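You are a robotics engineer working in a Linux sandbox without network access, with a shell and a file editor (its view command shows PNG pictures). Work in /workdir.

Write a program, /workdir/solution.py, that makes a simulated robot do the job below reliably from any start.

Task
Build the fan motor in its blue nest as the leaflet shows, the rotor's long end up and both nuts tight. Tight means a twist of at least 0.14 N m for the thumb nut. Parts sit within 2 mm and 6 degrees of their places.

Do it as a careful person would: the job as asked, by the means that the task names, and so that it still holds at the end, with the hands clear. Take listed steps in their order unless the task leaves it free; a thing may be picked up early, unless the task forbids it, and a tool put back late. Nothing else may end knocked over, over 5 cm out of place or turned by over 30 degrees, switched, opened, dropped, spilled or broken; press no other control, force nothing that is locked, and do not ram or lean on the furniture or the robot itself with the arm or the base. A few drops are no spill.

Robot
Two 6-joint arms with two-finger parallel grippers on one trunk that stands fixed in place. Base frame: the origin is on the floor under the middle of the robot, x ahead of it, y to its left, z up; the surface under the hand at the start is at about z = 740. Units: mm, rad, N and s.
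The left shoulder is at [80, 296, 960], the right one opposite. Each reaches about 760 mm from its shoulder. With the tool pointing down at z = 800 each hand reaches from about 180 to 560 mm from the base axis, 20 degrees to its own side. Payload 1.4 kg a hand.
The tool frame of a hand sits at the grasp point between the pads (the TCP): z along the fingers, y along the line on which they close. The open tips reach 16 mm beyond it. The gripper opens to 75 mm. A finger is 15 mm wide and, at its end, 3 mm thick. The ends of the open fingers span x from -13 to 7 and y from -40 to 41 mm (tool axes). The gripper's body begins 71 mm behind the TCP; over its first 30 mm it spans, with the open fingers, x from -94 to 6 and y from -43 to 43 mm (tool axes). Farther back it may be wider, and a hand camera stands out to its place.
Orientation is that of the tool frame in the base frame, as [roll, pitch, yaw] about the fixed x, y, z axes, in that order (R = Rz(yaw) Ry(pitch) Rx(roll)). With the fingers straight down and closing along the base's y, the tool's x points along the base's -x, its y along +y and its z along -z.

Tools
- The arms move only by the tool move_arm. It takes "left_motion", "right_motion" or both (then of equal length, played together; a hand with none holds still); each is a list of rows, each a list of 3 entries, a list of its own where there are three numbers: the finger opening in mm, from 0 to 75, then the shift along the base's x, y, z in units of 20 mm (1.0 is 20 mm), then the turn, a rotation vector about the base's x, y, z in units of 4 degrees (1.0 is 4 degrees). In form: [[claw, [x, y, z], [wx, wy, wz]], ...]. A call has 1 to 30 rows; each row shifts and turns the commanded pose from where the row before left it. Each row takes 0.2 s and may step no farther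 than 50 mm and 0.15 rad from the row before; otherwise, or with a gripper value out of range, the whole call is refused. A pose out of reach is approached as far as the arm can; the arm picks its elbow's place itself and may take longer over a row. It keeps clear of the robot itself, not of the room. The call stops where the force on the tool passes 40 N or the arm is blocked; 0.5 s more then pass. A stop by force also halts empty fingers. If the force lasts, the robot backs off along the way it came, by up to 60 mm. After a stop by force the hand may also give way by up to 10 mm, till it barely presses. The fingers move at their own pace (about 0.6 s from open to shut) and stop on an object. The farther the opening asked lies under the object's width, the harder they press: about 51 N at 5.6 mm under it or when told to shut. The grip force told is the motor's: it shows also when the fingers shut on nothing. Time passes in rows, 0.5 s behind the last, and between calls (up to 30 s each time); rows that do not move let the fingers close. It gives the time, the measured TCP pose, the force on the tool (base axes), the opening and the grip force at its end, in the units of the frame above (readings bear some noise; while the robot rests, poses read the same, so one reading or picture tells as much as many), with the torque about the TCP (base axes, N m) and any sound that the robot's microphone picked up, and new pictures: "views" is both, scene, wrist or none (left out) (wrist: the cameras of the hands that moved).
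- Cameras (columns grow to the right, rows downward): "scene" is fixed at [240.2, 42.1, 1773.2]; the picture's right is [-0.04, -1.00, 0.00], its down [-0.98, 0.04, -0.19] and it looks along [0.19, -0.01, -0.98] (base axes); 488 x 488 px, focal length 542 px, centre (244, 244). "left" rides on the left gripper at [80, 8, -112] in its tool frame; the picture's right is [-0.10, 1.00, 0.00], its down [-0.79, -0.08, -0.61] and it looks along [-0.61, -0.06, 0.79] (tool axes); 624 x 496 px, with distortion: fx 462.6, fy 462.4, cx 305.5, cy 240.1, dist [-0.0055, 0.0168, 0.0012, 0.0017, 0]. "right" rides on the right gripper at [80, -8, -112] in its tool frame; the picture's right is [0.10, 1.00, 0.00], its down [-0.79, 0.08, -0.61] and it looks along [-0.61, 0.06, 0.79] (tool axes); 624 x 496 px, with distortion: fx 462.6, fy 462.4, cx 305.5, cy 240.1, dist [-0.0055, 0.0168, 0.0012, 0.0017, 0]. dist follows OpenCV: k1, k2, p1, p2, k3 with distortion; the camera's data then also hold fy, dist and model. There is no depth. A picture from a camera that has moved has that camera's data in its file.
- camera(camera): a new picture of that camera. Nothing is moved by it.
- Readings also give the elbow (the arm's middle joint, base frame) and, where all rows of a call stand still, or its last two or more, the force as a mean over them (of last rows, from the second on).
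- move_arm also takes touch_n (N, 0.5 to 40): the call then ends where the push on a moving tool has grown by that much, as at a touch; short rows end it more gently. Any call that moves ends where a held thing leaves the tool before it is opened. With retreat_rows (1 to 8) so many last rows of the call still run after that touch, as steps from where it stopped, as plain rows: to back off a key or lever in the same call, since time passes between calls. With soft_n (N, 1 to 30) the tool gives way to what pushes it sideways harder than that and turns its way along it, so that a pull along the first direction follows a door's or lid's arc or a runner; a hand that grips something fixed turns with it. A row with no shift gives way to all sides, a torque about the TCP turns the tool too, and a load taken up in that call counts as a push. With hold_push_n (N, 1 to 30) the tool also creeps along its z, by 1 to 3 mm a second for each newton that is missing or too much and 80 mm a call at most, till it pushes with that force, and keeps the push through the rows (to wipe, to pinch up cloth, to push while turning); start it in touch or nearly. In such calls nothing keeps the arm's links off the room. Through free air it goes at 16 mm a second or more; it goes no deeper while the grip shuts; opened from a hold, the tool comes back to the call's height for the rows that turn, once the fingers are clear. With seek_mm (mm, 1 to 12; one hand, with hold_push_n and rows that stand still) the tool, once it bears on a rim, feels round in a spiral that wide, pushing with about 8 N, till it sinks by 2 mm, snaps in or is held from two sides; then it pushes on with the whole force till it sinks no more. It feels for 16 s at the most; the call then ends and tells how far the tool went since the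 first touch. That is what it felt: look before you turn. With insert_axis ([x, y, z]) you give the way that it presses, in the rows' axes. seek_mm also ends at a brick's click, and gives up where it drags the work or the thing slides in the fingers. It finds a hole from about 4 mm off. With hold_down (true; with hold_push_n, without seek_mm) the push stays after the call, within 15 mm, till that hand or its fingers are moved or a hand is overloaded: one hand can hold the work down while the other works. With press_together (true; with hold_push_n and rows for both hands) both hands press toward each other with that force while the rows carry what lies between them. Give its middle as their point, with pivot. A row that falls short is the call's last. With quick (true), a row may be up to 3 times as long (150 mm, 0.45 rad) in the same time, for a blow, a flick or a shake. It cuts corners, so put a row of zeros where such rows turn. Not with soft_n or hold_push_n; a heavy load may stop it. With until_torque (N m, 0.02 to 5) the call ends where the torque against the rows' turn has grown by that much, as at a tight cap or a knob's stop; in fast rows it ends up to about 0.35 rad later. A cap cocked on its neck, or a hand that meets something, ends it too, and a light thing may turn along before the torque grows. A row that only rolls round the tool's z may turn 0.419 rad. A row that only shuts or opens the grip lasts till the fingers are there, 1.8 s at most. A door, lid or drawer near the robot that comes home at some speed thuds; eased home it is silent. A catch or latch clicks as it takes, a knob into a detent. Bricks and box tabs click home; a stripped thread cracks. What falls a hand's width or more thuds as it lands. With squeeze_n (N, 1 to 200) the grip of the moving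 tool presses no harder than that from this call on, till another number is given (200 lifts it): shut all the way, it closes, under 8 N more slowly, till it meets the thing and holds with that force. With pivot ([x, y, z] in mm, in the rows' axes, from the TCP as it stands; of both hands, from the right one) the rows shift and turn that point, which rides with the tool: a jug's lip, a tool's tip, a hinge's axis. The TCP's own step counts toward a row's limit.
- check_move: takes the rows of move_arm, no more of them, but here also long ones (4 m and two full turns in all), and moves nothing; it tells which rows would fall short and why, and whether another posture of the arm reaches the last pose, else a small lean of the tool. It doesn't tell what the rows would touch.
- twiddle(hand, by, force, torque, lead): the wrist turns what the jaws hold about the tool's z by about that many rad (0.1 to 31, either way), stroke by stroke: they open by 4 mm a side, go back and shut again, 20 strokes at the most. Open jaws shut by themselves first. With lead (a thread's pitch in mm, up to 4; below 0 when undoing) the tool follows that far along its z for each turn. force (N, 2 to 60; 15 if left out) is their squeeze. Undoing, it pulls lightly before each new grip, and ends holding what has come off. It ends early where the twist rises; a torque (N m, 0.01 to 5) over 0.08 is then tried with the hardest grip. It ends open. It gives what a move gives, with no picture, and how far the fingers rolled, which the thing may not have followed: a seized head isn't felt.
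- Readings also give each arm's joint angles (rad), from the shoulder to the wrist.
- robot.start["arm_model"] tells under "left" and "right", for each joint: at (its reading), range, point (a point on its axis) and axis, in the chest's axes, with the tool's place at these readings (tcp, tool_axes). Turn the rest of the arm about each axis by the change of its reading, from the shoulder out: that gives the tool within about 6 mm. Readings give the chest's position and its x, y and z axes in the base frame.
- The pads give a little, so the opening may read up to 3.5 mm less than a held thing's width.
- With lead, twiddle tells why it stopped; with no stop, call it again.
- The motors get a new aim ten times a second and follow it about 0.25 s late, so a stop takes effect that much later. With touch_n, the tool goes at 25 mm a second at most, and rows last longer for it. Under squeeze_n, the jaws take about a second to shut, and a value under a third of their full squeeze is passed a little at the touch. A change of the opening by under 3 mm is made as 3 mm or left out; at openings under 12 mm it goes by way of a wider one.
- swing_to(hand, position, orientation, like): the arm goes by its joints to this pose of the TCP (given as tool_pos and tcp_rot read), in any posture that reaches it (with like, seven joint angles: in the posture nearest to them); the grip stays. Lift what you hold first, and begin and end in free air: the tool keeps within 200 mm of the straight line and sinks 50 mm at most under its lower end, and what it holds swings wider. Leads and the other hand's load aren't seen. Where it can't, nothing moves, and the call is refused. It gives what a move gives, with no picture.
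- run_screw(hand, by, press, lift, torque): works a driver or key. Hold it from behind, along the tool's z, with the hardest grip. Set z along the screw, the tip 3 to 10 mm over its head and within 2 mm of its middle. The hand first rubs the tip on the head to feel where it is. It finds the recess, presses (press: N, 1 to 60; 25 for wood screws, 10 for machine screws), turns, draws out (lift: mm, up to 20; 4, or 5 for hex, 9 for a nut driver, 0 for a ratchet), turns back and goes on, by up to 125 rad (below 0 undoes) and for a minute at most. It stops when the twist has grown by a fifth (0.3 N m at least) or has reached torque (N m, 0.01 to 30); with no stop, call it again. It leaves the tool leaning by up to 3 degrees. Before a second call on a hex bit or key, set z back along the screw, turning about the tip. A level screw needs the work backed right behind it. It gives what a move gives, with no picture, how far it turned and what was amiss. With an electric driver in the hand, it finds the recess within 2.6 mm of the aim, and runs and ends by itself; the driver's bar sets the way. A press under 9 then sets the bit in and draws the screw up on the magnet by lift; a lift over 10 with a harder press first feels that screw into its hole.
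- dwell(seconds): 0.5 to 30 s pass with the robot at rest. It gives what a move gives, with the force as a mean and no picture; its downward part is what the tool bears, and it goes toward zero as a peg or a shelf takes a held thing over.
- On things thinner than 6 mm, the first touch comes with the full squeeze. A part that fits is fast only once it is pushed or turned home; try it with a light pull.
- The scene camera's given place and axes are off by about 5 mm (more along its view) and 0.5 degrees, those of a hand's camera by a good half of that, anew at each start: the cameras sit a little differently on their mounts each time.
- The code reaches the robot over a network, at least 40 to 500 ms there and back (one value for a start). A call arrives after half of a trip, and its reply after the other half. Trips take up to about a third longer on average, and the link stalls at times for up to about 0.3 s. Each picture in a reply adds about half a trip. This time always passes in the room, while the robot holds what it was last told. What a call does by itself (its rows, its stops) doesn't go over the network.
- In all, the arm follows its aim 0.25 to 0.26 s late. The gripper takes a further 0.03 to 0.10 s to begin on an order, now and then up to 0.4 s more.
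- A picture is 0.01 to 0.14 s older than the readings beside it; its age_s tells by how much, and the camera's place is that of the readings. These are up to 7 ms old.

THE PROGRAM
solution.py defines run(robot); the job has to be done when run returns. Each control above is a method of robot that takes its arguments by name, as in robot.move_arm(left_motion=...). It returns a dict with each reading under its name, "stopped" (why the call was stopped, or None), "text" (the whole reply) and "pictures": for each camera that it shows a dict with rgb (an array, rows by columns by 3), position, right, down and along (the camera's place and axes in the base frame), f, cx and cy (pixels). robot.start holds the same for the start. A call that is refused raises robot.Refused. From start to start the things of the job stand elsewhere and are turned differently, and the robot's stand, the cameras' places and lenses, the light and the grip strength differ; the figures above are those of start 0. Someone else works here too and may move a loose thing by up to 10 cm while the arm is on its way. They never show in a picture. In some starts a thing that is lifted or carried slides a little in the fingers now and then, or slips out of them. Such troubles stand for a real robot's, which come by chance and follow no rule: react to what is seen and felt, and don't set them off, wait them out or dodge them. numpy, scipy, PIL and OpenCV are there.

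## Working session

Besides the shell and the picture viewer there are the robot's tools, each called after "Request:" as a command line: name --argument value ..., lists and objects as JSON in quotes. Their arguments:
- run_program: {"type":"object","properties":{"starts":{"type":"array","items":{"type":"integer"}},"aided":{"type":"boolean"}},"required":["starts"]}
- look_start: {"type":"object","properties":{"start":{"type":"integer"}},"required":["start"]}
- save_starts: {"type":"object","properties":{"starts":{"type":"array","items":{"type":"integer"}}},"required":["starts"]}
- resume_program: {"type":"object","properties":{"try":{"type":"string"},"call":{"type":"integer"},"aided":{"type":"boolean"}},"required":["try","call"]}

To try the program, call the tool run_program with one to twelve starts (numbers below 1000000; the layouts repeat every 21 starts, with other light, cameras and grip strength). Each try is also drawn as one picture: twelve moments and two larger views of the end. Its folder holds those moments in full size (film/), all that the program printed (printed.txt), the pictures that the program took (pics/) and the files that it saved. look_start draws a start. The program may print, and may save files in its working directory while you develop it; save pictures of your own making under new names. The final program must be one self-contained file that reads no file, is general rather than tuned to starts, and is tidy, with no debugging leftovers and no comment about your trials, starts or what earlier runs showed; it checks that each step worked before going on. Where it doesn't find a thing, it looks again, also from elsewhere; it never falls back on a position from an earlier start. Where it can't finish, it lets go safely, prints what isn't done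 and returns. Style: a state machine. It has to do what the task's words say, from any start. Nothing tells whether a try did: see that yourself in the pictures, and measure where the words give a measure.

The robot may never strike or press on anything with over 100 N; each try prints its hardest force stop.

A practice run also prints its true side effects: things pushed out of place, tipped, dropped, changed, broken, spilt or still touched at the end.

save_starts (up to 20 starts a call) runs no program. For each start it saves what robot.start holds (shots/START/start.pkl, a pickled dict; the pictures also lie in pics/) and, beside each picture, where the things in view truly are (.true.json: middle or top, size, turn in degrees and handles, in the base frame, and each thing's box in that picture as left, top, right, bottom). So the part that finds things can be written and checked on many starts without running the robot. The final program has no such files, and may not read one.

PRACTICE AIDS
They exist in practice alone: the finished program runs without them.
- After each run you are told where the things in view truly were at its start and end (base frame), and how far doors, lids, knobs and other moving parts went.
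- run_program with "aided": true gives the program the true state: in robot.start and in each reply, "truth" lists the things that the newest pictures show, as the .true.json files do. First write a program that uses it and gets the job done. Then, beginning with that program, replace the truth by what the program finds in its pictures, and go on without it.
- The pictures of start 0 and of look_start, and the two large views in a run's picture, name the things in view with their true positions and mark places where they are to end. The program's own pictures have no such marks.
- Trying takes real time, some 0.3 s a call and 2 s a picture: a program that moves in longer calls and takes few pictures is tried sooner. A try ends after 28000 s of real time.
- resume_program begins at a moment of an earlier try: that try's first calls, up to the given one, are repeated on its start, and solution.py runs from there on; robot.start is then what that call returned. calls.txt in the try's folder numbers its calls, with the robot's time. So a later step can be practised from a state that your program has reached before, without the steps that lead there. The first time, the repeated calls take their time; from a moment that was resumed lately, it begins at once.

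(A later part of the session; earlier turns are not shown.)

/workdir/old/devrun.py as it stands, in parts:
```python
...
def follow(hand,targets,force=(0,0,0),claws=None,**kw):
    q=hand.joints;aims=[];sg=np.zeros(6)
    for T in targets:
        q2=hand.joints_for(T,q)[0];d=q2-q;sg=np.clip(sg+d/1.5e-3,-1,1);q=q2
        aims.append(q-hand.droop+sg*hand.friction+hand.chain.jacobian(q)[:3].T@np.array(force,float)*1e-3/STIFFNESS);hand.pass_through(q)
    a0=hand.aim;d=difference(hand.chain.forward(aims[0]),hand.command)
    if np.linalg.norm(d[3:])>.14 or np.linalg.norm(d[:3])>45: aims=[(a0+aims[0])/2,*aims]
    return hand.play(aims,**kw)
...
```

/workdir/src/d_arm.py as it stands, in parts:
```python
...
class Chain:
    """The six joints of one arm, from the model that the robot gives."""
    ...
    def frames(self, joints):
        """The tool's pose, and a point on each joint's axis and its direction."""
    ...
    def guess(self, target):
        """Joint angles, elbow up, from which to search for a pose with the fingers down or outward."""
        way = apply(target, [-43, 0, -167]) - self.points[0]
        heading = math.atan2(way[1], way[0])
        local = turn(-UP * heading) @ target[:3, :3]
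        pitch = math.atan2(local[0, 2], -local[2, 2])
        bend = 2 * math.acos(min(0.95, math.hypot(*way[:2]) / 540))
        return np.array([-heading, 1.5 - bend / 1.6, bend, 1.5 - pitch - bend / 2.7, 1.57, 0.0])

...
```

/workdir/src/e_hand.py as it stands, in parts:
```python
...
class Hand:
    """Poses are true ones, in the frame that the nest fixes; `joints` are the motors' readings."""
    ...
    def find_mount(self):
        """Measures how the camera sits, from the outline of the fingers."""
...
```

```bash
cd /workdir && cat src/e_hand.py; cat exp1.py devrun.py dev.py build.py
```

```text
# ---------------------------------------------------------------------------------------------
# A hand: where it truly is, and how to take it somewhere
# ---------------------------------------------------------------------------------------------

OPEN = 75.0
HARDEST = 200.0
FRICTION = np.array([5.0, 15.0, 10.0, 7.5, 7.0, 7.0]) * 1e-3  # how far each joint trails its aim (rad)
SCATTER = np.array([2.0, 3.5, 3.5, 3.5, 2.0, 2.0]) * 1e-3  # of where a joint comes to rest (rad)
PLAY = np.array([3.0, 0.5, 0.5, 1.0, 2.0, 1.0]) * 1e-3  # half the backlash of each joint (rad)
STIFFNESS = np.array([80.0, 80.0, 80.0, 10.0, 10.0, 10.0])  # N m per rad
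LINK_MASSES = (1.2, 1.0, 0.45, 0.4, 0.75)
NO_FORCE = np.zeros(3)

# The errors that each hand learns from its pictures.
OFFSETS, SAG, SLACK, TOOL, MOUNTING, LOCAL, SUBJECT = (slice(i, i + 6) for i in range(0, 42, 6))
ERROR_SPREAD = np.r_[[0.04] * 6, 0.06 / STIFFNESS, [0.4] * 6, [1.5] * 3, [0.01] * 3,
                     [10.0] * 3, [0.02] * 3, [0.5] * 3, [0.002] * 3, [0.0] * 6]


class Trouble(Exception):
    """Something went otherwise than planned; the step may be tried again."""


def lever(arm):
    """Turns a nudge about one point into the same nudge about a point `arm` further."""
    matrix = np.eye(6)
    matrix[:3, 3:] = np.cross(arm, np.eye(3))
    return matrix


class Lag:
    """Learns where each joint rests beside its aim: off by a droop, and behind by friction."""

    def __init__(self):
        self.values = np.c_[np.zeros(6), FRICTION]
        self.doubt = np.array([np.diag([0.005, 0.25 * friction]) ** 2 for friction in FRICTION])

    def offset(self, lead):
        """`lead` is the way that each joint went last, from -1 to 1."""
        return self.values[:, 0] - lead * self.values[:, 1]

    def learn(self, offset, lead, moved):
        self.doubt += np.diag([0.008, 0.003]) ** 2 * (np.linalg.norm(moved) + 0.01)
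        offset = np.where(np.abs(moved) < 1e-3, offset - lead * 1.5e-3, offset)
        surprise = offset - self.offset(lead)
        for joint in np.flatnonzero((np.abs(lead) > 0.99) & (np.abs(surprise) < 0.03)):
            slope = np.array([1, -lead[joint]])
            shared = self.doubt[joint] @ slope
            gain = shared / (slope @ shared + SCATTER[joint] ** 2)
            self.values[joint] += gain * np.clip(surprise[joint], -0.012, 0.012)
            self.doubt[joint] -= np.outer(gain, shared)


class Hand:
    """Poses are true ones, in the frame that the nest fixes; `joints` are the motors' readings."""

    def __init__(self, robot, name):
        self.robot = robot
        self.name = name
        self.side = 1 if name == "left" else -1
        self.chain = Chain(robot.start, name)
        self.errors = np.zeros(len(ERROR_SPREAD))
        self.errors[SAG] = 0.08 / STIFFNESS
        self.doubt = np.diag(ERROR_SPREAD ** 2)
        self.lag = Lag()
        self.subject = None
        self.weight = 0.0
        self.push = NO_FORCE
        self.slack = np.zeros(6)
        self.claw = OPEN
        self.calibrated = False
        self.joints = np.array(robot.start[name + "_joint angles"])[self.chain.used]
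        self.take(robot.start)
        self.command, self.aim = self.read, self.joints
        self.mount = inverse(self.read) @ View(robot.start["pictures"][name]).camera

    # ----- readings

    def take(self, reply):
        self.reply = reply
        self.read = pose(reply[self.name + "_tool_pos"],
                         Rotation.from_euler("xyz", reply[self.name + "_tcp_rot"]).as_matrix())
        self.opening = reply[self.name + "_opening"]
        joints = np.array(reply[self.name + "_joint angles"])[self.chain.used]
        weights = np.array([5.0] * 3 + [0.7e3] * 3)  # against the noise of the joints' own readings
        slopes = self.chain.jacobian(joints) * weights[:, None]
        miss = difference(self.read, self.chain.forward(joints)) * weights
        self.pass_through(joints + np.linalg.solve(slopes.T @ slopes + 1e6 * np.eye(6), slopes.T @ miss))

    def pass_through(self, joints):
        """Follows the backlash, and lets the local error fade with the way gone."""
        self.slack = np.clip(self.slack + (joints - self.joints) / PLAY, -1, 1)
        kept = math.exp(-np.linalg.norm(joints - self.joints) / 0.6)
        self.joints = joints
        self.errors[LOCAL] *= kept
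        self.doubt[LOCAL] *= kept
        self.doubt[:, LOCAL] *= kept
        self.doubt[LOCAL, LOCAL] += np.diag(ERROR_SPREAD[LOCAL] ** 2) * (1 - kept ** 2) * 1.3

    def twist(self, axis):
        """The torque that the motors tell of, about the upright line through `axis` (N m)."""
        force = self.reply[self.name + "_ft_force"]
        return self.reply[self.name + "_torque"][2] + np.cross(self.place[:3, 3] - axis, force)[2] / 1000

    def model(self, joints):
        """The true pose at these readings, and how it depends on the errors."""
        tool, points, axes = self.chain.frames(joints)
        centres = [points[1:3].mean(0), points[2:4].mean(0), points[3], points[4], apply(tool, [-43, 0, -95])]
        torque = (np.cross(tool[:3, 3] - points, -self.push - self.weight * UP) * axes).sum(1) / 1000
        for link, (mass, centre) in enumerate(zip(LINK_MASSES, centres)):
            torque[:link + 2] += (np.cross(centre - points, -9.81e-3 * mass * UP) * axes).sum(1)[:link + 2]
        slack = -PLAY * self.slack
        e = self.errors
        true_joints = joints + e[OFFSETS] + e[SAG] * torque + (1 + e[SLACK]) * slack
        shoulder = self.chain.points[0]
        place = nudged(pose(shoulder), e[MOUNTING]) @ pose(-shoulder) @ self.chain.forward(true_joints)
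        place = nudged(place @ nudged(np.eye(4), e[TOOL]), e[LOCAL])
        jacobian = self.chain.jacobian(true_joints)
        return place, np.hstack([jacobian, jacobian * torque, jacobian * slack, np.kron(np.eye(2), place[:3, :3]),
                                 lever(place[:3, 3] - shoulder), np.eye(6), np.zeros((6, 6))])

    @property
    def place(self):
        return self.model(self.joints)[0]

    def joints_for(self, target, joints=None):
        """The readings at which the tool is at `target`, and what is missed (mm)."""
        joints = self.chain.guess(target) if joints is None else joints
        for _ in range(2):
            joints, miss = self.chain.solve(self.chain.forward(joints) @ inverse(self.model(joints)[0]) @ target, joints)
        return joints, miss

    def reach(self, target, bend=0.7):
        """The readings for `target` if it lies well within reach, else None."""
        joints, miss = self.joints_for(target)
        room = np.minimum(joints - self.chain.limits[:, 0], self.chain.limits[:, 1] - joints)
        return joints if miss < 0.5 and joints[2] > bend and room.min() > 0.12 else None

    def bearing_of(self, point):
        """The heading that points straight out from the shoulder toward `point`, and its distance."""
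        way = np.asarray(point)[:2] - self.chain.points[0][:2]
        return math.atan2(way[1], way[0]), float(np.linalg.norm(way))

    def body(self):
        return gripper_shape(self.opening, self.side), self.place

    # ----- pictures

    def view(self):
        """A picture from this hand's camera, at the pose that the camera is believed to have."""
        if self.name not in (self.reply.get("pictures") or {}):
            self.reply = {**self.reply, "pictures": self.robot.camera(camera=self.name)["pictures"]}
        view = View(self.reply["pictures"][self.name])
        view.camera = self.place @ self.mount
        return view

    def find_mount(self):
        """Measures how the camera sits, from the outline of the fingers."""
        view = self.view()
        view.camera = self.mount
        fingers = gripper_shape(self.opening, self.side)
        fingers.solids = []
        tries = []
        for depth in (-4, 0, 4):
            start = pose(view.camera[:3, 2] * depth)
            shift, score = view.best_shift(fingers, start, 30)
            tries.append((score, shifted(start, (view.rays(view.centre + shift) - view.rays(view.centre)) * 130)))
        fit = view.fit(fingers, np.eye(4), uncertainty(3, 0.25), start=max(tries, key=lambda t: t[0])[1],
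                       spreads=WIDE)
        if fit.good(0.75):
            self.mount = inverse(fit.place) @ self.mount
        return fit.good(0.75)

    def attend(self, place, covariance):
        """Makes a loose thing the subject, whose pose is then learnt along with the hand's errors."""
        self.subject = place
        self.errors[SUBJECT] = 0
        self.doubt[SUBJECT] = self.doubt[:, SUBJECT] = 0
        self.doubt[SUBJECT, SUBJECT] = covariance

    def measure(self, view, shape, place=None, others=(), **options):
        """Fits a fixed thing at `place`, or else the subject."""
        loose = place is None
        place = self.subject if loose else place
        tool, slopes = self.model(self.joints)
        slopes = -lever(place[:3, 3] - tool[:3, 3]) @ slopes
        slopes[:, SUBJECT] = np.eye(6) * loose
        covariance = slopes @ self.doubt @ slopes.T
        fit = view.fit(shape, place, covariance, [self.body(), *others], **options)
        fit.slopes, fit.covariance, fit.step = slopes, covariance, difference(fit.place, place)
        return fit

    def learn(self, fit, view):
        shared = self.doubt @ fit.slopes.T
        self.errors += shared @ np.linalg.solve(fit.covariance, fit.step)
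        self.doubt -= shared @ np.linalg.solve(np.eye(6) + fit.information @ fit.covariance, fit.information) @ shared.T
        self.doubt = (self.doubt + self.doubt.T) / 2
        self.doubt[LOCAL, LOCAL] += np.diag(ERROR_SPREAD[LOCAL] ** 2) * 0.03
        if self.subject is not None:
            self.subject = nudged(self.subject, self.errors[SUBJECT])
            self.errors[SUBJECT] = 0
        view.camera = self.place @ self.mount

    # ----- moves

    def play(self, aims, claws, look=False, **options):
        """One row for each set of joint aims, or more where the step would be too long."""
        rows = []
        for aim, claw in zip(aims, claws):
            whole = difference(self.chain.forward(aim), self.command)
            count = 1 + int(max(np.linalg.norm(whole[:3]) / 47, np.linalg.norm(whole[3:]) / 0.145))
            rows += [[float(claw), (whole[:3] / count / 20).tolist(), (whole[3:] / count / (4 * DEG)).tolist()]] * count
            self.command, self.aim, self.claw = nudged(self.command, whole), aim, claw
        rows += [[float(self.claw), [0, 0, 0], [0, 0, 0]]] * look
        for first in range(0, len(rows), 30):
            if look and first + 30 >= len(rows):
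                options["views"] = "wrist"
            reply = self.robot.move_arm(**{self.name + "_motion": rows[first:first + 30]}, **options)
            self.take(reply)
            if "the measured one" in reply["text"]:
                self.command, self.aim = self.read, self.joints
            elif "out of reach" in reply["text"]:
                self.command, self.aim = self.read, self.joints
            if reply["stopped"]:
                raise Trouble(reply["stopped"])

    def aim_for(self, joints, lead):
        """The aim at which the joints rest at these readings, under the load and the push."""
        torque = self.chain.jacobian(joints)[:3].T @ (self.push + self.weight * UP) / 1000
        return joints + torque / STIFFNESS - self.lag.offset(lead)

    def spaced(self, route, pace):
        """Joint readings for rows of at most `pace` mm along the route, easing in and out."""
        fine = np.vstack([np.linspace(a, b, 2 + int(np.abs(b - a).max() / 0.05))[:-1]
                          for a, b in zip(route, route[1:])] + [route[-1]])
        poses = [self.chain.forward(joints) for joints in fine]
        steps = np.array([difference(b, a) for a, b in zip(poses, poses[1:])])
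        way = np.r_[0, np.cumsum(np.maximum(np.linalg.norm(steps[:, :3], axis=1),
                                            np.linalg.norm(steps[:, 3:], axis=1) * 280) + 1e-9)]
        count = math.ceil(way[-1] / pace) + (way[-1] > pace / 2)
        speeds = np.minimum(1, np.minimum(np.arange(count) + 1, count - np.arange(count)) / 2)
        marks = np.cumsum(speeds) / speeds.sum() * way[-1]
        return np.array([np.interp(marks, way, column) for column in fine.T]).T

    def follow(self, route, pace=38, claw=None, free=True, **options):
        """Follows a list of joint readings. `free` tells that nothing is touched at the end."""
        start, lead, aims = self.joints, np.zeros(6), []
        for joints in self.spaced([start, *route], pace):
            lead = np.clip(lead + (joints - self.joints) / 1.2e-3, -1, 1)
            aims.append(self.aim_for(joints, lead))
            self.pass_through(joints)
        self.play(aims, [self.claw if claw is None else claw] * len(aims), **options)
        if free:
            self.lag.learn(self.joints - route[-1] + self.lag.offset(lead), lead, self.joints - start)

    def line(self, targets):
        """Joint readings along straight lines through the given poses."""
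        route, place, joints = [], self.place, self.joints
        for target in targets:
            step = difference(target, place)
            count = 1 + int(max(np.linalg.norm(step[:3]) / 20, np.linalg.norm(step[3:]) / 0.1))
            for i in range(count):
                joints, miss = self.joints_for(nudged(place, step * (i + 1) / count), joints)
                if miss > 3 or joints[2] < 0.35:
                    raise Trouble(f"a pose is out of the {self.name} arm's reach")
                route.append(joints)
            place = target
        return route

    def go(self, *targets, **options):
        self.follow(self.line(targets), **options)

    def ease(self):
        """Ends any push, so that the arm stays where it is when the fingers open."""
        self.push = NO_FORCE
        self.play([self.aim_for(self.joints, 0)], [self.claw])

    def grip(self, claw, **options):
        self.play([self.aim], [claw], **options)
def run(robot):
    for n in ('left','right'):
        h=Hand(robot,n);print(h.find_mount())
        q=np.array([-h.side*.8,.05,1.6,1.25,1.57,0]);h.follow([q]);print(h.place[:3,3],(h.joints-q)*1e3)
    r=robot.camera(camera='scene')
    pickle.dump((r['pictures']['scene'],r.get('truth'),robot.start['truth']),open('scene.pkl','wb'))

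# ---- development harness
import pickle,time,os
np.set_printoptions(precision=2,suppress=True,linewidth=200)
D6=np.array([1,1,1,1/DEG,1/DEG,1/DEG])
import pickle, json, sys, glob, os
for f in sorted(glob.glob('/workdir/src/[a-y]_*.py')): exec(compile(open(f).read(),f,'exec'))
np.set_printoptions(precision=2,suppress=True,linewidth=200)
def load_pic(path):
    d=json.load(open(path[:-4]+'.json')); d['rgb']=cv2.imread(path)[:,:,::-1]; return d
def draw(view,bodies,others=(),box=None,sc=3,gam=0.8,flip=True):
    im=(255*(view.rgb/255)**gam).astype(np.uint8)[:,:,::-1]
    pts=[]
    for i,(s,p) in enumerate(bodies):
        l,n,c=view.edges(s,p,[b for j,b in enumerate(bodies) if j!=i]+list(others))
        if len(l)==0: continue
        px=view.project(apply(p,l)); o,w=view.match(px,n,c,0.8); pts.append(np.c_[px,w])
    pts=np.vstack(pts) if pts else np.zeros((0,3))
    if box is None:
        box=[*np.maximum(pts[:,:2].min(0)-15,0).astype(int),*np.minimum(pts[:,:2].max(0)+15,view.size).astype(int)] if len(pts) else [0,0,*view.size]
    x0,y0,x1,y1=box
    c=cv2.resize(im[y0:y1,x0:x1],None,fx=sc,fy=sc,interpolation=cv2.INTER_CUBIC)
    for u,v,w in pts:
        cv2.circle(c,(int(((u-x0+.5)*sc-.5)*16),int(((v-y0+.5)*sc-.5)*16)),int(16*(1.0 if sc>2 else 0.7)),(0,255,255) if w>0.25 else (0,0,255),-1,cv2.LINE_AA,4)
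    return c[::-1,::-1].copy() if flip else c
def sheet(ims,out,W=1800):
    rows=[];cur=[];w=0
    for i in ims:
        if w+i.shape[1]>W and cur: rows.append(cur);cur=[];w=0
        cur.append(i);w+=i.shape[1]+2
    rows.append(cur);R=[]
    for r in rows:
        H=max(i.shape[0] for i in r);R.append(np.hstack([np.pad(i,((0,H-i.shape[0]+2),(0,2),(0,0))) for i in r]))
    W=max(r.shape[1] for r in R)
    cv2.imwrite(out,np.vstack([np.pad(r,((0,0),(0,W-r.shape[1]),(0,0))) for r in R]))
def dims_fit(make,D,free,data,spreads=(2,1.5,1,1,0.8,0.8),prior=0.7,verbose=True):
    """data: list of [view,place,cov,prior_place,others]; joint fit of dimensions and poses"""
    D=dict(D);D0=dict(D)
    for sp in spreads:
        S=make(D);n=len(free);H=np.eye(n)/prior**2*0.05;g=np.zeros(n);back=[]
        Sd=[make({**D,k:D[k]+1e-3}) for k in free]
        for d in data:
            v,place,cov,pp,oth=d
            eye=apply(inverse(place),v.eye);rows=S.edges(eye)
            l,nr,c=v.edges(S,place,oth)
            idx=[np.argmin(np.abs(rows[:,:3]-x).sum(1)) for x in l]
            P=apply(place,l);px=v.project(P);o,w=v.match(px,nr,c,sp)
            pull=np.stack([((v.project(P+0.01*a)-px)*nr).sum(1)/0.01 for a in np.eye(3)],1)
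            Jp=np.hstack([pull,np.cross(P-place[:3,3],pull)])
            Jd=[]
            for s2 in Sd:
                r2=s2.edges(eye)
                Jd.append((((r2[idx,:3]-l)/1e-3@place[:3,:3].T)*pull).sum(1) if len(r2)==len(rows) else np.zeros(len(l)))
            Jd=np.array(Jd).T;K=np.linalg.inv(cov)
            A=Jp.T@(Jp*w[:,None])+K;B=Jp.T@(Jd*w[:,None]);b=Jp.T@(w*o)+K@difference(pp,place)
            Ai=np.linalg.inv(A);H+=Jd.T@(Jd*w[:,None])-B.T@Ai@B;g+=Jd.T@(w*o)-B.T@Ai@b;back.append((Ai,B,b))
        x=np.linalg.solve(H,g)
        for k,dx in zip(free,x):D[k]+=dx
        for d,(Ai,B,b) in zip(data,back): d[1]=nudged(d[1],Ai@(b-B@x))
    if verbose:
        sd=np.sqrt(np.diag(np.linalg.inv(H)))*0.5
        print('  '.join(f'{k}={D[k]:.2f}({s:.2f})' for k,s in zip(free,sd)))
    return D
def read_tool(r,h): return pose(r[h+'_tool_pos'],Rotation.from_euler('xyz',r[h+'_tcp_rot']).as_matrix())
def finger_cal(r,h):
    v=View(r['pictures'][h]);cam=inverse(read_tool(r,h))@v.camera;v.camera=cam
    S=gripper_shape(r[h+'_opening'],1 if h=='left' else -1);S.solids=[];p=np.eye(4);best=None
    for dz in (-4,0,4):
        p0=shifted(p,v.camera[:3,2]*dz);sh,sc=v.best_shift(S,p0,30)
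        if best is None or sc>best[0]: best=(sc,shifted(p0,(v.rays(v.centre+sh)-v.rays(v.centre))*130))
    ft=v.fit(S,p,uncertainty(3,.25),start=best[1],spreads=(6,4,4,3,2,1.5,1,.8))
    return inverse(ft.place)@cam,ft
D6=np.array([1,1,1,1/DEG,1/DEG,1/DEG])
import sys,glob
# build.py [extra file]: joins the sources into solution.py
fs=sorted(glob.glob('/workdir/src/[a-y]_*.py'))+(sys.argv[1:] or ['/workdir/src/z_main.py'])
open('/workdir/solution.py','w').write(''.join(open(f).read() for f in fs))
```

```bash
cd /workdir && cat old/devrun.py; ls old; ls runs | tail -30
```

```text
# ---- development harness
import pickle,time,os
np.set_printoptions(precision=2,suppress=True,linewidth=200)
D6=np.array([1,1,1,1/DEG,1/DEG,1/DEG])
def truth(robot_or_reply,name):
    r=robot_or_reply
    return [t for t in r['truth'] if t['name']==name]
def tplace(t): return upright([*t['centre'][:2],t['foot_top_z'][0]],t['yaw']*DEG)
def first_nest(hand,N,S):
    v=hand.view();G=[hand.body()]
    sh,sc=v.best_shift(S,N,66,pitch=3)
    c=N[:3,3]+[0,0,10]
    s0=shifted(N,(unit(v.rays(v.project(c)+sh))-unit(v.rays(v.project(c))))*np.linalg.norm(c-v.eye))
    ft=hand.measure(v,S,N,start=s0,spreads=(8,6,6,4,4,3,2,1.5,1,.8,.8))
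    return v,ft
def reach_tilt(hand,p,extra=0):
    d=np.asarray(p)[:2]-hand.chain.points[0][:2];r=np.linalg.norm(d)
    return math.atan2(d[1],d[0]),max(10,(r-460)/4.2+extra)*DEG
def calibrate(hand,N,S,verbose=True):
    hd,tl=reach_tilt(hand,N[:3,3])
    for k,(dh,dt,back,up) in enumerate([(0,0,10,125),(.5,.15,15,110),(-.5,.15,15,110),(0,-.25,70,130),(0,.3,10,100),(0,0,0,105)]):
        R=tool_axes(hd+dh,tl+dt);u=np.array([math.cos(hd+dh),math.sin(hd+dh),0])
        T=pose(N[:3,3]-u*(back+ (up-100)*1.0+30)+UP*up,R)
        hand.go(T,look=True)
        if k<2: v,ft=first_nest(hand,N,S)
        else: v=hand.view();ft=hand.measure(v,S,N,spreads=(6,4,3,2,1.5,1,.8,.8))
        if verbose: print('cal',hand.name,round(ft.agreement,2),ft.count,ft.step*D6,'miss',difference(hand.place,T)[:3])
        if ft.good(): hand.learn(ft,v)
class Recorder:
    """Logs every call and reply (without pixels)."""
    def __init__(s,robot):
        s.robot=robot;s.Refused=robot.Refused;s.start=robot.start;s.log=[('start',{},s.slim(robot.start))];s.n=0
    def slim(s,r):
        r=dict(r)
        if r.get('pictures'): r['pictures']={k:{a:b for a,b in p.items() if a!='rgb'} for k,p in r['pictures'].items()}
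        return r
    def __getattr__(s,name):
        if name.startswith('__'): raise AttributeError(name)
        def call(**kw):
            r=getattr(s.robot,name)(**kw);s.n+=1;s.log.append((name,kw,s.slim(r)));return r
        return call
    def save(s): pickle.dump(s.log,open('calls.pkl','wb'))
SH={'ball bearing':bearing_shape(),'thumb nut':nut_shape(),'wound stator':stator_shape(),'rotor':rotor_shape(),'front motor bracket':bracket_shape()}
def run(robot):
    rec=Recorder(robot)
    try: main(rec)
    finally: rec.save()
class P(pickle.Pickler):
    def persistent_id(s,o): return 'robot' if isinstance(o,Recorder) else None
def freeze(o):
    if isinstance(o,(list,tuple)): return type(o)(freeze(x) for x in o)
    if isinstance(o,dict): return {k:freeze(v) for k,v in o.items() if k not in('pictures',)}
    if isinstance(o,Recorder): return ('__robot__',)
    if type(o).__module__ not in('builtins','numpy') and hasattr(o,'__dict__'): return ('__obj__',type(o).__name__,freeze(o.__dict__))
    return o
def thaw(o,robot):
    if isinstance(o,tuple) and len(o) and isinstance(o[0],str):
        if o[0]=='__robot__': return robot
        if o[0]=='__obj__':
            x=object.__new__(globals()[o[1]]);x.__dict__.update(thaw(o[2],robot));return x
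    if isinstance(o,(list,tuple)): return type(o)(thaw(x,robot) for x in o)
    if isinstance(o,dict): return {k:thaw(v,robot) for k,v in o.items()}
    return o
def keep(robot,tag,state):
    pickle.dump(freeze(state),open(f'state_{tag}.pkl','wb'));print('KEPT',tag,'call',robot.n)
def restore(robot,run,tag): return thaw(pickle.load(open(f'/workdir/runs/{run}/state_{tag}.pkl','rb')),robot)
def aim_at(v,S,p,h,reach,G):
    c=apply(p,[0,0,h]);sh,sc=v.best_shift(S,p,reach,G,pitch=max(1,reach/20))
    return shifted(p,(unit(v.rays(v.project(c)+sh))-unit(v.rays(v.project(c))))*np.linalg.norm(c-v.eye))
# name: height of the lowest finger corner, how far the axis lies ahead of it, width, mass
GR={'ball bearing':(2.5,2,22,.012),'thumb nut':(4.5,2,18,.018),'wound stator':(11,6,58,.35),'rotor':(58,4,8,.17),'front motor bracket':(8,5,58,.05)}
def grasp_pose(name,p,heading,tilt):
    z,ahead,w,m=GR[name];R=tool_axes(heading,tilt)
    corner=p[:3,3]+UP*z-ahead*np.array([math.cos(heading),math.sin(heading),0])
    return pose(corner-R@[6.5,0,16.4],R)
def see(hand,name,reach=0):
    S=SH[name];v=hand.view();h={'rotor':35,'wound stator':28,'front motor bracket':20}.get(name,8)
    st=aim_at(v,S,hand.subject,h,reach,[hand.body()]) if reach else None
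    ft=hand.measure(v,S,start=st)
    print('  see',round(ft.agreement,2),ft.count,ft.step*D6,end=' ')
    if ft.good(): hand.learn(ft,v)
    print(hand.subject[:3,3])
def in_hand(hand,name,held,cov=None,others=()):
    v=hand.view();T=hand.place;R=np.kron(np.eye(2),T[:3,:3])
    cov=uncertainty([1.5,.7,1.5],[.5,1.5,.5]) if cov is None else cov
    ft=v.fit(SH[name],T@held,R@cov@R.T,[hand.body(),*others])
    new=inverse(T)@ft.place
    print('  held',round(ft.agreement,2),ft.count,'change',difference(new,held)*D6,'at',new[:3,3],'open',hand.opening)
    return new
def pick(hand,t,heading=None,tilt=None):
    name=t['name'];p=tplace(t);hd,tl=reach_tilt(hand,p[:3,3]);tilt=tl if tilt is None else tilt
    sq=GR[name][2]>50
    hand.attend(p,uncertainty([5,5,.1],[.05,.05,3 if sq else .01]))
    def G():
        h=hd if heading is None else heading
        if sq: h=h+wrap(yaw_of(hand.subject)-h,math.pi/2)
        return grasp_pose(name,hand.subject,h,tilt)
    op=min(75,GR[name][2]+22);tall=45 if name=='rotor' else 0
    T=G();u=unit(T[:3,2]*[1,1,0])
    hand.go(pose([*hand.place[:2,3],900],hand.place[:3,:3]),pose([*(T[:3,3]-u*25)[:2],900],T[:3,:3]),shifted(T,UP*45-u*25),look=True)
    see(hand,name,30)
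    hand.go(shifted(G(),UP*(25 if sq else 14)-u*(15 if tall else 3)),pace=20,claw=op,look=True);see(hand,name,8)
    hand.go(shifted(G(),UP*3),pace=10,look=True);see(hand,name)
    for k in range(4):
        print('  miss',difference(hand.place,G())*D6)
        if np.abs(difference(hand.place,G())[:3]).max()<1: break
        hand.go(G(),pace=10,look=True);see(hand,name)
    held=inverse(hand.place)@hand.subject;q0=hand.joints
    hand.grip(0,look=True);print('  closed',hand.opening,hand.reply[hand.name+'_finger_force'],(hand.joints-q0)*1e3)
    held=in_hand(hand,name,held);hand.load=GR[name][3];d0=hand.droop.copy()
    hand.go(shifted(hand.place,UP*25),pace=15,look=True);held=in_hand(hand,name,held)
    for dz in (20,-8,8,-8): T=shifted(hand.place,UP*dz);hand.go(T,pace=15);print('  lift miss',(hand.joints-hand.joints_for(T)[0])*1e3)
    print('  droop change',(hand.droop-d0)*1e3,'JtF',hand.chain.jacobian(hand.joints)[2]*-9.81e-3,hand.reply[hand.name+'_ft_force'])
    return held
def see_nest(hand,N,bodies,others=()):
    v=hand.view();ft=hand.measure(v,nest_shape(),N,others=[*bodies,*others])
    print('  nest',round(ft.agreement,2),ft.count,ft.step*D6,end=' ')
    if ft.good(): hand.learn(ft,v)
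def trim(hand,held,goal,N,name,others=(),tol=.3,tries=8):
    for k in range(tries):
        see_nest(hand,N,[(SH[name],hand.place@held)],others)
        part=hand.place@held;err=difference(goal,part);print('err',err*D6)
        J=(lever(part[:3,3]-hand.place[:3,3])@hand.chain.jacobian(hand.joints))[:2,3:5]
        dq=np.linalg.solve(J,err[:2]);act=np.abs(dq)*np.linalg.norm(J,axis=0)>tol
        if not act.any(): return
        q=hand.joints.copy();q[3:5]+=dq*act;hand.go_joints([q],look=True)
def resume(robot,run,tag):
    st=restore(robot,run,tag)
    for h in st[:2]: h.reply=robot.start
    return st
def lever_of(hand,p): return lever(p-hand.place[:3,3])@hand.chain.jacobian(hand.joints)
def trim(hand,held,goal,N,name,others=(),tol=.3,tries=8,quiet=False):
    for k in range(tries):
        v=hand.view();ft=hand.measure(v,nest_shape(),N,others=[(SH[name],hand.place@held),*others])
        if ft.good(): hand.learn(ft,v)
        part=hand.place@held;J=lever_of(hand,part[:3,3]);slide=J[:3,1]/J[2,1]
        err=difference(goal,part);e=err[:3]-slide*err[2]
        if not quiet: print('   trim',round(ft.agreement,2),e[:2],err[2:]*D6[2:])
        Jw=(J[:3,3:5]-np.outer(slide,J[2,3:5]))[:2]
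        dq=np.linalg.solve(Jw,e[:2]);act=np.abs(dq)*np.linalg.norm(Jw,axis=0)>tol
        if not act.any(): return k
        q=hand.joints.copy();q[3:5]+=dq*act;hand.go_joints([q],look=True)
    return -1
NEST=nest_shape();REAR=rear_shape();BOTH=NEST.joined(REAR)
def attend_stack(hand,N,stack): hand.attend(stack,uncertainty([.7,.7,.15],[.15,.15,1]))
def observe(hand,N,name,held,others=(),target=None,upd=True):
    """nest, then stack, then held part; returns held"""
    v=hand.view();H=[(SH[name],hand.place@held)] if name else []
    O=[*H,(REAR,hand.subject if target is None else N),*others]
    f1=hand.measure(v,NEST,N,others=O)
    if not f1.good(.8):
        hand.doubt[LOCAL,LOCAL]+=uncertainty(3,.7)
        f0=hand.measure(v,NEST,N,others=O,start=aim_at(v,NEST,N,10,30,[hand.body(),*O]),spreads=(6,6,4,4,3,2,1.5,1,.8,.8))
        if f0.agreement>f1.agreement: f1=f0
        else: f1=hand.measure(v,NEST,N,others=O)
    if f1.good(): hand.learn(f1,v)
    hand.doubt[SUBJECT,SUBJECT]+=uncertainty([.3,.3,.1],[.1,.1,.3])
    H=[(SH[name],hand.place@held)] if name else []
    f2=hand.measure(v,target or REAR,others=[*H,(NEST,N),*others])
    if f2.good(.5,15): hand.learn(f2,v)
    a=0
    if name and upd:
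        T=hand.place;R=np.kron(np.eye(2),T[:3,:3])
        f3=v.fit(SH[name],T@held,R@uncertainty([.3,.1,.3],[.1,.5,.1])@R.T,[hand.body(),(target or REAR,hand.subject),*others],spreads=(3,2,1.5,1,.8))
        if f3.good(): held=inverse(T)@f3.place
        a=f3.agreement
    hand.last=(round(f1.agreement,2),round(f2.agreement,2),round(a,2))
    return held
def turned_to(hand,held,goal,heading):
    T=hand.place;return upright(goal[:3,3],yaw_of(T@held)+heading-math.atan2(T[1,2],T[0,2]))
def sync(hand,robot):
    hand.take(robot.start);hand.command=hand.read;hand.aim=hand.joints
def loose_fit(hand,name,guess,cov,others=()):
    v=hand.view();ft=v.fit(SH[name],guess,cov,[hand.body(),*others]);return ft
def extra(r): return [l for l in r['text'].split('\n') if not l.startswith(('left','right','chest','time_s'))]
def big_observe(hand,N):
    v,ft=first_nest(hand,N,BOTH)
    if ft.good(): hand.learn(ft,v)
    return ft
def rel(hand,held,goal): return difference(hand.place@held,goal)*D6
def push_aim(hand,q,point,force):
    return q-hand.droop+(lever(point-hand.place[:3,3])@hand.chain.jacobian(q))[:3].T@np.asarray(force,float)*1e-3/STIFFNESS
def hover(hand,N,name,held,goal,tol=.4,tries=10,**kw):
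    """goal() gives the wanted pose of the part"""
    for k in range(tries):
        held=observe(hand,N,name,held,**kw);e=difference(goal(),hand.place@held)
        print('   hover',e*D6,hand.last)
        if abs(e[2])>1.5 or np.abs(e[3:]).max()>.8*DEG or np.linalg.norm(e[:2])>4:
            hand.go(goal()@inverse(held),pace=6,look=True);continue
        J=lever_of(hand,(hand.place@held)[:3,3])[:2,3:5];dq=np.linalg.solve(J,e[:2]);act=np.abs(dq)*np.linalg.norm(J,axis=0)>tol
        if not act.any(): break
        q=hand.joints.copy();q[3:5]+=dq*act;hand.go_joints([q],look=True)
    return held
def about(T,p,a): return pose(p)@upright([0,0,0],a)@pose(-np.asarray(p))@T
def follow(hand,targets,force=(0,0,0),claws=None,**kw):
    q=hand.joints;aims=[];sg=np.zeros(6)
    for T in targets:
        q2=hand.joints_for(T,q)[0];d=q2-q;sg=np.clip(sg+d/1.5e-3,-1,1);q=q2
        aims.append(q-hand.droop+sg*hand.friction+hand.chain.jacobian(q)[:3].T@np.array(force,float)*1e-3/STIFFNESS);hand.pass_through(q)
    a0=hand.aim;d=difference(hand.chain.forward(aims[0]),hand.command)
    if np.linalg.norm(d[3:])>.14 or np.linalg.norm(d[:3])>45: aims=[(a0+aims[0])/2,*aims]
    return hand.play(aims,**kw)
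def tz(r,name,near):
    t=min(truth(r,name),key=lambda t:np.linalg.norm(np.array(t['centre'][:2])-near[:2]),default=None)
    return t and (t['centre'],t['foot_top_z'],t['yaw'])
def tq(hand,p):
    r=hand.reply;F=np.array(r.get(hand.name+'_mean force') or r[hand.name+'_ft_force'])
    return float(round(r[hand.name+'_torque'][2]+np.cross(hand.place[:3,3]-p,F)[2]*1e-3,3)),F
def notes(r): return [l for l in r['text'].split('\n') if 'reach' in l or not l.startswith(('left','right','chest','time_s'))]
def hdg(T): return math.atan2(T[1,2],T[0,2])
an1.py
an10.py
an11.py
an12.py
an13.py
an14.py
an15.py
an16.py
an17.py
an18.py
an19.py
an2.py
an20.py
an3.py
an4.py
an5.py
an6.py
an7.py
an8.py
an9.py
base0.py
devrun.py
exp1.py
exp10.py
exp11.py
exp12.py
exp13.py
exp2.py
exp3.py
exp4.py
exp5.py
exp6.py
exp7.py
exp8.py
exp9.py
kin0.py
mont.py
src2
010_start0
011_start0
012_start0
013_start0
014_start0
015_start0
016_start0
017_start0
018_start0
019_start0
020_start0
021_start0
022_start0
023_start0
024_start0
025_start0
026_start0
027_start0
028_start22
028_start23
028_start24
028_start25
028_start26
028_start27
028_start28
028_start29
028_start30
028_start31
028_start32
028_start33
```

View /workdir/start0/pics/000_scene.png

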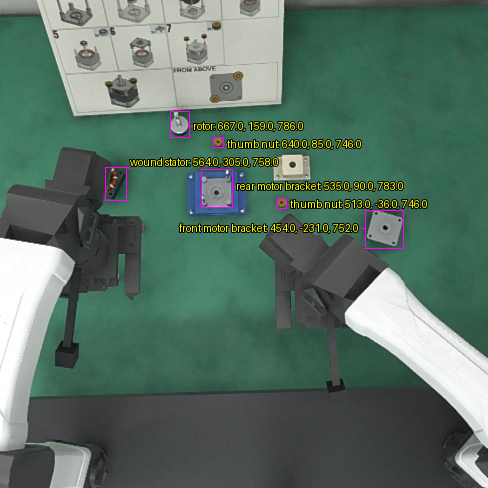

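```bash
cd /workdir && cat > t1.py <<'E'
from dev import *
s=pickle.load(open('shots/0/start.pkl','rb'))
for n in ('left','right'):
    c=Chain(s,n);print(n,c.zero,c.limits.T,sep='\n');print(c.points);print(c.axes);
    f=c.frames(np.array([0,.05,1.6,1.25,1.57,0]));print(f[0],f[1],f[2],sep='\n')
E
python t1.py; cat old/exp13.py | head -80; ls shots shots/0 shots/0/pics
```

```text
left
[0.2  0.13 1.57 1.44 1.57 0.2 ]
[[-2.58 -1.54  0.03 -1.54  0.03 -2.06]
 [ 3.02  2.06  3.05  1.54  3.11  2.06]]
[[  60.   300.2  919.1]
 [  79.6  296.1  960. ]
 [ 112.8  289.3 1221.8]
 [ 358.2  238.9 1251.1]
 [ 397.4  230.9 1177.4]
 [ 358.9  238.7 1141.8]]
[[ 0.    0.   -1.  ]
 [ 0.2   0.98  0.  ]
 [ 0.2   0.98  0.  ]
 [ 0.2   0.98  0.  ]
 [ 0.98 -0.2   0.01]
 [-0.01  0.    1.  ]]
[[  -0.97    0.      0.24  356.89]
 [  -0.      1.     -0.    300.11]
 [  -0.24   -0.     -0.97 1020.26]
 [   0.      0.      0.      1.  ]]
[[  60.    300.2   919.1 ]
 [  80.02  300.13  960.  ]
 [  93.15  300.15 1223.66]
 [ 342.12  300.17 1264.08]
 [ 398.23  300.22 1201.76]
 [ 368.35  300.21 1157.97]]
[[ 0.    0.   -1.  ]
 [ 0.    1.    0.  ]
 [ 0.    1.   -0.  ]
 [ 0.    1.    0.  ]
 [ 0.97 -0.    0.24]
 [-0.24  0.    0.97]]
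right
[0.76 0.28 1.56 1.3  1.58 0.76]
[[-2.58 -1.54  0.03 -1.54  0.03 -2.06]
 [ 3.02  2.06  3.05  1.54  3.11  2.06]]
[[  60.  -299.8  919.1]
 [  74.4 -286.   960. ]
 [ 127.2 -235.5 1213.7]
 [ 309.4  -61.2 1205.7]
 [ 338.1  -33.7 1131.8]
 [ 309.7  -61.1 1096.4]]
[[ 0.    0.    1.  ]
 [-0.69  0.72  0.  ]
 [-0.69  0.72  0.  ]
 [-0.69  0.72  0.  ]
 [-0.72 -0.69 -0.  ]
 [ 0.01 -0.   -1.  ]]
[[  -0.97   -0.      0.24  356.98]
 [   0.      1.      0.   -299.64]
 [  -0.24    0.     -0.97 1020.27]
 [   0.      0.      0.      1.  ]]
[[  60.   -299.8   919.1 ]
 [  79.94 -299.79  960.  ]
 [  93.17 -299.8  1223.68]
 [ 342.17 -299.84 1264.16]
 [ 398.26 -299.82 1201.75]
 [ 368.28 -299.77 1158.03]]
[[ 0.    0.    1.  ]
 [ 0.    1.    0.  ]
 [ 0.    1.    0.  ]
 [ 0.    1.    0.  ]
 [-0.97  0.   -0.24]
 [ 0.24  0.   -0.97]]
def main(robot):
    L,R,tr,N,z=resume(robot,'025_start0','n3_23');name='thumb nut'
    s=STUDS[1];hd,tl=reach_tilt(L,apply(N,[*s,0]))
    p=apply(L.subject,[*s,z]);T=lambda h:grasp_pose(name,pose(p),hd+h*DEG,35*DEG)
    for lim in (.1,.15,.2,.2,.25,.3):
        L.grip(0,squeeze_n=200)
        st=follow(L,[T(h) for h in np.linspace(55,-55,28)],until_torque=lim)
        h=(hdg(L.place)-hd)/DEG
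        print(lim,st,round(h,1),tq(L,p),L.opening,tz(L.reply,name,p)[2],notes(L.reply))
        if st: L.command,L.aim=L.read,L.joints
        L.play([L.joints-L.droop,L.joints-L.droop],claws=[0,30]);n1=notes(L.reply)
        st=follow(L,[T(x) for x in [*np.linspace(h,55,16),55]])
        print('   back',difference(L.place,T(55))*D6,n1,notes(L.reply))
shots:
0
1
10
11
12
13
14
15
16
17
18
19
2
3
4
5
6
7
8
9

shots/0:
pics
start.pkl

shots/0/pics:
000_left.json
000_left.png
000_left.true.json
000_right.json
000_right.png
000_right.true.json
000_scene.json
000_scene.png
000_scene.true.json
```

```bash
cd /workdir && sed -i 's/return np.array(\[-heading, 1.5 - bend/return np.array([heading * self.axes[0][2], 1.5 - bend/' src/d_arm.py && for i in 6 7 8 9 10 11 12; do echo "== $i"; cat old/exp$i.py; done
```

```text
== 6
def main(robot):
    L,R,tr,N,held,goal=resume(robot,'009_start0','b1');name='ball bearing'
    L.go(shifted(L.place,UP*80));q0=L.joints.copy();rng=np.random.default_rng(0);out=[]
    droop=np.array([0,5,0,5,0,0])*1e-3
    for act,n in (([3,4,5],70),([0,1],40),([2],30)):
        m=np.zeros(6);m[act]=1
        for k in range(n):
            q=L.joints.copy();s=np.where(np.abs(q-q0)>.01,-np.sign(q-q0),rng.choice([-1,1],6))
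            st=s*m*(FRICTION*.8+rng.uniform(0,1,6)*np.array([10,20,20,26,26,26])*1e-3)
            L.play([q-droop,q-droop+st,q-droop+st]);out.append((m,q,st,L.joints-q))
    pickle.dump(out,open('steps.pkl','wb'))
== 7
def main(robot):
    L,R,tr,N,held,k=resume(robot,'016_start0','st');name='wound stator'
    G=lambda z,off=(0,0):shifted(L.subject@upright([0,0,z],k*math.pi/2),[*off,0])
    for i in range(5):
        L.free=True;L.go(G(76)@inverse(held),pace=6,look=True);held=observe(L,N,name,held)
        L.go(G(72.5)@inverse(held),pace=3,look=True);held=observe(L,N,name,held);a=rel(L,held,G(70.5))
        L.free=False;L.go(shifted(L.place,UP*(-a[2]-6)),pace=1.5,look=True);held=observe(L,N,name,held)
        b=rel(L,held,G(70.5));print('from',a,'to',b,L.last)
        if b[2]<-2.5: break
        L.go(shifted(L.place,UP*12),pace=3)
    for z in (58,50,42,34,26,20,16):
        st=L.go(G(z)@inverse(held),pace=3,look=True);held=observe(L,N,name,held)
        print(z,st,rel(L,held,G(22)),L.last,L.reply['left_ft_force'],'stack',difference(L.subject,N)*D6)
    L.go(shifted(L.place,UP*0.5))
    L.load=0;L.grip(75,look=True);L.droop[:]=[0,.005,0,.005,0,0];L.free=True
    L.go(shifted(L.place,UP*70),pace=15,look=True)
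    stat=G(22)
    v=L.view();ft=L.measure(v,NEST,N,others=[(SH[name],stat)],start=aim_at(v,NEST,N,10,30,[L.body()]));L.learn(ft,v)
    ft=loose_fit(L,name,stat,uncertainty(2,1));print('stator',ft.agreement,difference(ft.place,N)*D6)
    print([ (t['name'],t['centre'],t['foot_top_z']) for t in L.reply['truth']])
    stat=ft.place
    keep(robot,'st_done',(L,R,tr,N,stat))
    print([(t['name'],t['centre']) for t in tr])
    t=[t for t in tr if t['name']=='rotor'][0]
    held=pick(L,t)
    keep(robot,'ro',(L,R,tr,N,stat,held))
== 8
def main(robot):
    L,R,tr,N,stat,held=resume(robot,'018_start0','ro');name='rotor'
    ST=REAR.joined(SH['wound stator'],22)
    attend_stack(L,N,shifted(stat,-23*UP)@upright([0,0,0],-round(yaw_of(inverse(N)@stat)/(math.pi/2))*math.pi/2))
    hd,tl=reach_tilt(L,N[:3,3])
    G=lambda z:turned_to(L,held,L.subject@pose([0,0,z]),hd)
    L.go(shifted(L.place,UP*95),G(100)@inverse(held),look=True)
    held=observe(L,N,name,held,target=ST);print(L.last,rel(L,held,G(100)))
    L.go(G(65)@inverse(held),pace=15,look=True);held=observe(L,N,name,held,target=ST);print(L.last,rel(L,held,G(65)))
    held=hover(L,N,name,held,lambda:G(42),target=ST)
    keep(robot,'ro2',(L,R,tr,N,held))
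    for z in (36,32,28,24,20,16,12,8,4):
        L.free=z>33
        st=L.go(G(z)@inverse(held),pace=2,look=True);held=observe(L,N,name,held,target=ST)
        print(z,st,rel(L,held,G(0)),L.last,L.reply['left_ft_force'],'stack',difference(L.subject,N)*D6,extra(L.reply)[1:],[(t['centre'],t['foot_top_z']) for t in truth(L.reply,name)])
    keep(robot,'ro3',(L,R,tr,N,held))
== 9
def main(robot):
    L,R,tr,N,held=resume(robot,'019_start0','ro3');name='rotor'
    ST=REAR.joined(SH['wound stator'],22);SR=ST.joined(SH['rotor'],10)
    L.go(shifted(L.place,UP*0.5))
    L.load=0;L.grip(30,look=True);L.droop[:]=[0,.005,0,.005,0,0];L.free=True
    hd,tl=reach_tilt(L,N[:3,3]);u=np.array([math.cos(hd),math.sin(hd),0])
    L.go(shifted(L.place,-u*30+UP*10),pace=10,look=True)
    shots=[]
    for dh,back,up in ((0,70,90),(.5,70,90),(-.5,70,90),(0,40,125)):
        u=np.array([math.cos(hd+dh),math.sin(hd+dh),0])
        L.go(pose(N[:3,3]-u*back+UP*up,tool_axes(hd+dh,tl*.8)),claw=75,look=True)
        observe(L,N,None,None,target=SR);v=L.view();print(L.last,difference(L.subject,N)*D6)
        shots.append((L.reply['pictures']['left'],v.camera,L.subject,L.body()[1],L.opening))
    pickle.dump(shots,open('shots.pkl','wb'))
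    stack=L.subject
    keep(robot,'ro4',(L,R,tr,N,stack))
    name='ball bearing'
    t=[t for t in tr if t['name']==name and t['centre'][0]<400][0]
    held=pick(L,t,tilt=tl)
    attend_stack(L,N,stack)
    G=lambda z:turned_to(L,held,L.subject@pose([0,0,z]),hd)
    L.go(shifted(L.place,UP*120),G(120)@inverse(held),look=True)
    held=observe(L,N,name,held,target=SR);print(L.last,rel(L,held,G(120)))
    held=hover(L,N,name,held,lambda:G(106),target=SR,tries=4)
    keep(robot,'b2',(L,R,tr,N,held))
== 10
def main(robot):
    L,R,tr,N,held=resume(robot,'020_start0','b2');name='ball bearing'
    ST=REAR.joined(SH['wound stator'],22);SR=ST.joined(SH['rotor'],10)
    hd,tl=reach_tilt(L,N[:3,3])
    G=lambda z,off=(0,0):shifted(turned_to(L,held,L.subject@pose([0,0,z]),hd),[*off,0])
    rng=np.random.default_rng(0)
    for i in range(12):
        off=rng.uniform(-1.2,1.2,2)*(0<i<9)
        L.free=True;L.go(G(109,off)@inverse(held),pace=6,look=True);held=observe(L,N,name,held,target=SR)
        L.go(G(105,off)@inverse(held),pace=3,look=True);held=observe(L,N,name,held,target=SR);a=rel(L,held,G(103))
        L.free=False;L.go(shifted(L.place,UP*(-a[2]-6)),pace=1.5,look=True);held=observe(L,N,name,held,target=SR);b=rel(L,held,G(103))
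        print('from',a,'to',b,L.last,L.reply['left_ft_force'])
        if i>=8 and b[2]<-3: break
        L.go(shifted(L.place,UP*12),pace=3)
    keep(robot,'b2on',(L,R,tr,N,held))
    for z in (90,80,72,68,64,60,56,52):
        st=L.go(G(z)@inverse(held),pace=3,look=True);held=observe(L,N,name,held,target=SR)
        print(z,st,rel(L,held,G(0)),L.last,L.reply['left_ft_force'],extra(L.reply)[1:],[(t['centre'],t['foot_top_z']) for t in truth(L.reply,name)])
    keep(robot,'b2dn',(L,R,tr,N,held))
== 11
def main(robot):
    L,R,tr,N,held=resume(robot,'021_start0','b2dn');name='front motor bracket'
    ST=REAR.joined(SH['wound stator'],22);SR=ST.joined(SH['rotor'],10);SB=SR.joined(SH['ball bearing'],58.7)
    L.go(shifted(L.place,UP*0.5))
    L.load=0;L.grip(32,look=True);L.free=True
    L.go(shifted(L.place,UP*65),pace=10,look=True);stack=L.subject
    L.go(pose([300,400,980],tool_axes(0,.2)),claw=75)
    R.take(L.reply)
    t=[t for t in tr if t['name']==name][0]
    hd,tl=reach_tilt(R,N[:3,3]);print(hd/DEG,tl/DEG)
    held=pick(R,t,tilt=tl)
    attend_stack(R,N,stack)
    T=R.place;dh=yaw_of(T@held)-math.atan2(T[1,2],T[0,2]);k=round((hd+dh)/(math.pi/2));print('k',k,'heading',(k*math.pi/2-dh)/DEG)
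    G=lambda z,off=(0,0):shifted(R.subject@upright([0,0,z],k*math.pi/2),[*off,0])
    R.go(shifted(R.place,UP*110),G(112)@inverse(held),look=True)
    held=observe(R,N,name,held,target=SB);print(R.last,rel(R,held,G(112)))
    held=hover(R,N,name,held,lambda:G(94),target=SB,tries=4)
    keep(robot,'br',(L,R,tr,N,held,k))
    for z in (88,84,81):
        st=R.go(G(z)@inverse(held),pace=3,look=True);held=observe(R,N,name,held,target=SB)
        print(z,st,rel(R,held,G(0)),R.last,R.reply['right_ft_force'],extra(R.reply)[1:],[(t['centre'],t['foot_top_z']) for t in truth(R.reply,name)])
    keep(robot,'br2',(L,R,tr,N,held,k))
    R.free=False
    for z in (74,66,58,54,50,46,42):
        st=R.go(G(z)@inverse(held),pace=2,look=True);held=observe(R,N,name,held,target=SB)
        print(z,st,rel(R,held,G(0)),R.last,R.reply['right_ft_force'],extra(R.reply)[1:],[(t['centre'],t['foot_top_z']) for t in truth(R.reply,name)])
    keep(robot,'br3',(L,R,tr,N,held,k))
== 12
def main(robot):
    L,R,tr,N,held,k=resume(robot,'022_start0','br3');name='thumb nut'
    ST=REAR.joined(SH['wound stator'],22);SR=ST.joined(SH['rotor'],10);SB=SR.joined(SH['ball bearing'],58.7);SF=SB.joined(SH['front motor bracket'],50)
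    R.go(shifted(R.place,UP*0.5));R.load=0;R.grip(75);R.free=True;stack=R.subject
    R.go(shifted(R.place,[-30,-20,25]),shifted(R.place,[-60,-40,90]),pace=20)
    R.go(pose([300,-400,980],tool_axes(0,.2)))
    L.take(R.reply)
    t=[t for t in tr if t['name']==name and t['centre'][0]<600][0]
    held=pick(L,t,tilt=35*DEG)
    attend_stack(L,N,stack)
    s=STUDS[1];hd,tl=reach_tilt(L,apply(N,[*s,0]))
    G=lambda z,off=(0,0):shifted(turned_to(L,held,L.subject@pose([*s,z]),hd+50*DEG),[*off,0])
    L.go(shifted(L.place,UP*110),G(120)@inverse(held),look=True)
    held=observe(L,N,name,held,target=SF);print(L.last,rel(L,held,G(120)))
    L.go(G(95)@inverse(held),look=True,pace=15);held=observe(L,N,name,held,target=SF);print(L.last,rel(L,held,G(95)))
    held=hover(L,N,name,held,lambda:G(82),target=SF,tries=5)
    keep(robot,'n1',(L,R,tr,N,held))
    rng=np.random.default_rng(0)
    for i in range(10):
        off=rng.uniform(-1.2,1.2,2)*(0<i<7)
        L.free=True;L.go(G(85,off)@inverse(held),pace=6,look=True);held=observe(L,N,name,held,target=SF)
        L.go(G(80.5,off)@inverse(held),pace=3,look=True);held=observe(L,N,name,held,target=SF);a=rel(L,held,G(78.5))
        L.free=False;L.go(shifted(L.place,UP*(-a[2]-6)),pace=1.5,look=True);held=observe(L,N,name,held,target=SF);b=rel(L,held,G(78.5))
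        print('from',a[:3],'to',b,L.last,L.reply['left_ft_force'],tz(L.reply,name,L.place[:3,3]))
        L.go(shifted(L.place,UP*12),pace=3)
```

```bash
cd /workdir && cat > exp1.py <<'E'
def run(robot):
    for n in ('left','right'):
        h=Hand(robot,n);h.find_mount()
        q=np.array([-.8,.05,1.6,1.25,1.57,0]);h.follow([q])
    r=robot.camera(camera='scene')
    pickle.dump((r['pictures']['scene'],r.get('truth'),robot.start['truth']),open('scene.pkl','wb'))
E
python build.py devrun.py exp1.py; cat runs/028_start22/printed.txt; cat runs/028_start22/calls.txt
```

```text
True
[ 266.58  511.41 1017.81] [-2.84 -4.04  0.51 -3.88 -7.72 -5.67]
True
[ 265.24  -89.81 1017.33] [ 0.62 -6.74  5.79 -1.56  4.2   0.28]
1 2.4 s move_arm
2 5.0 s move_arm
3 5.4 s camera
```

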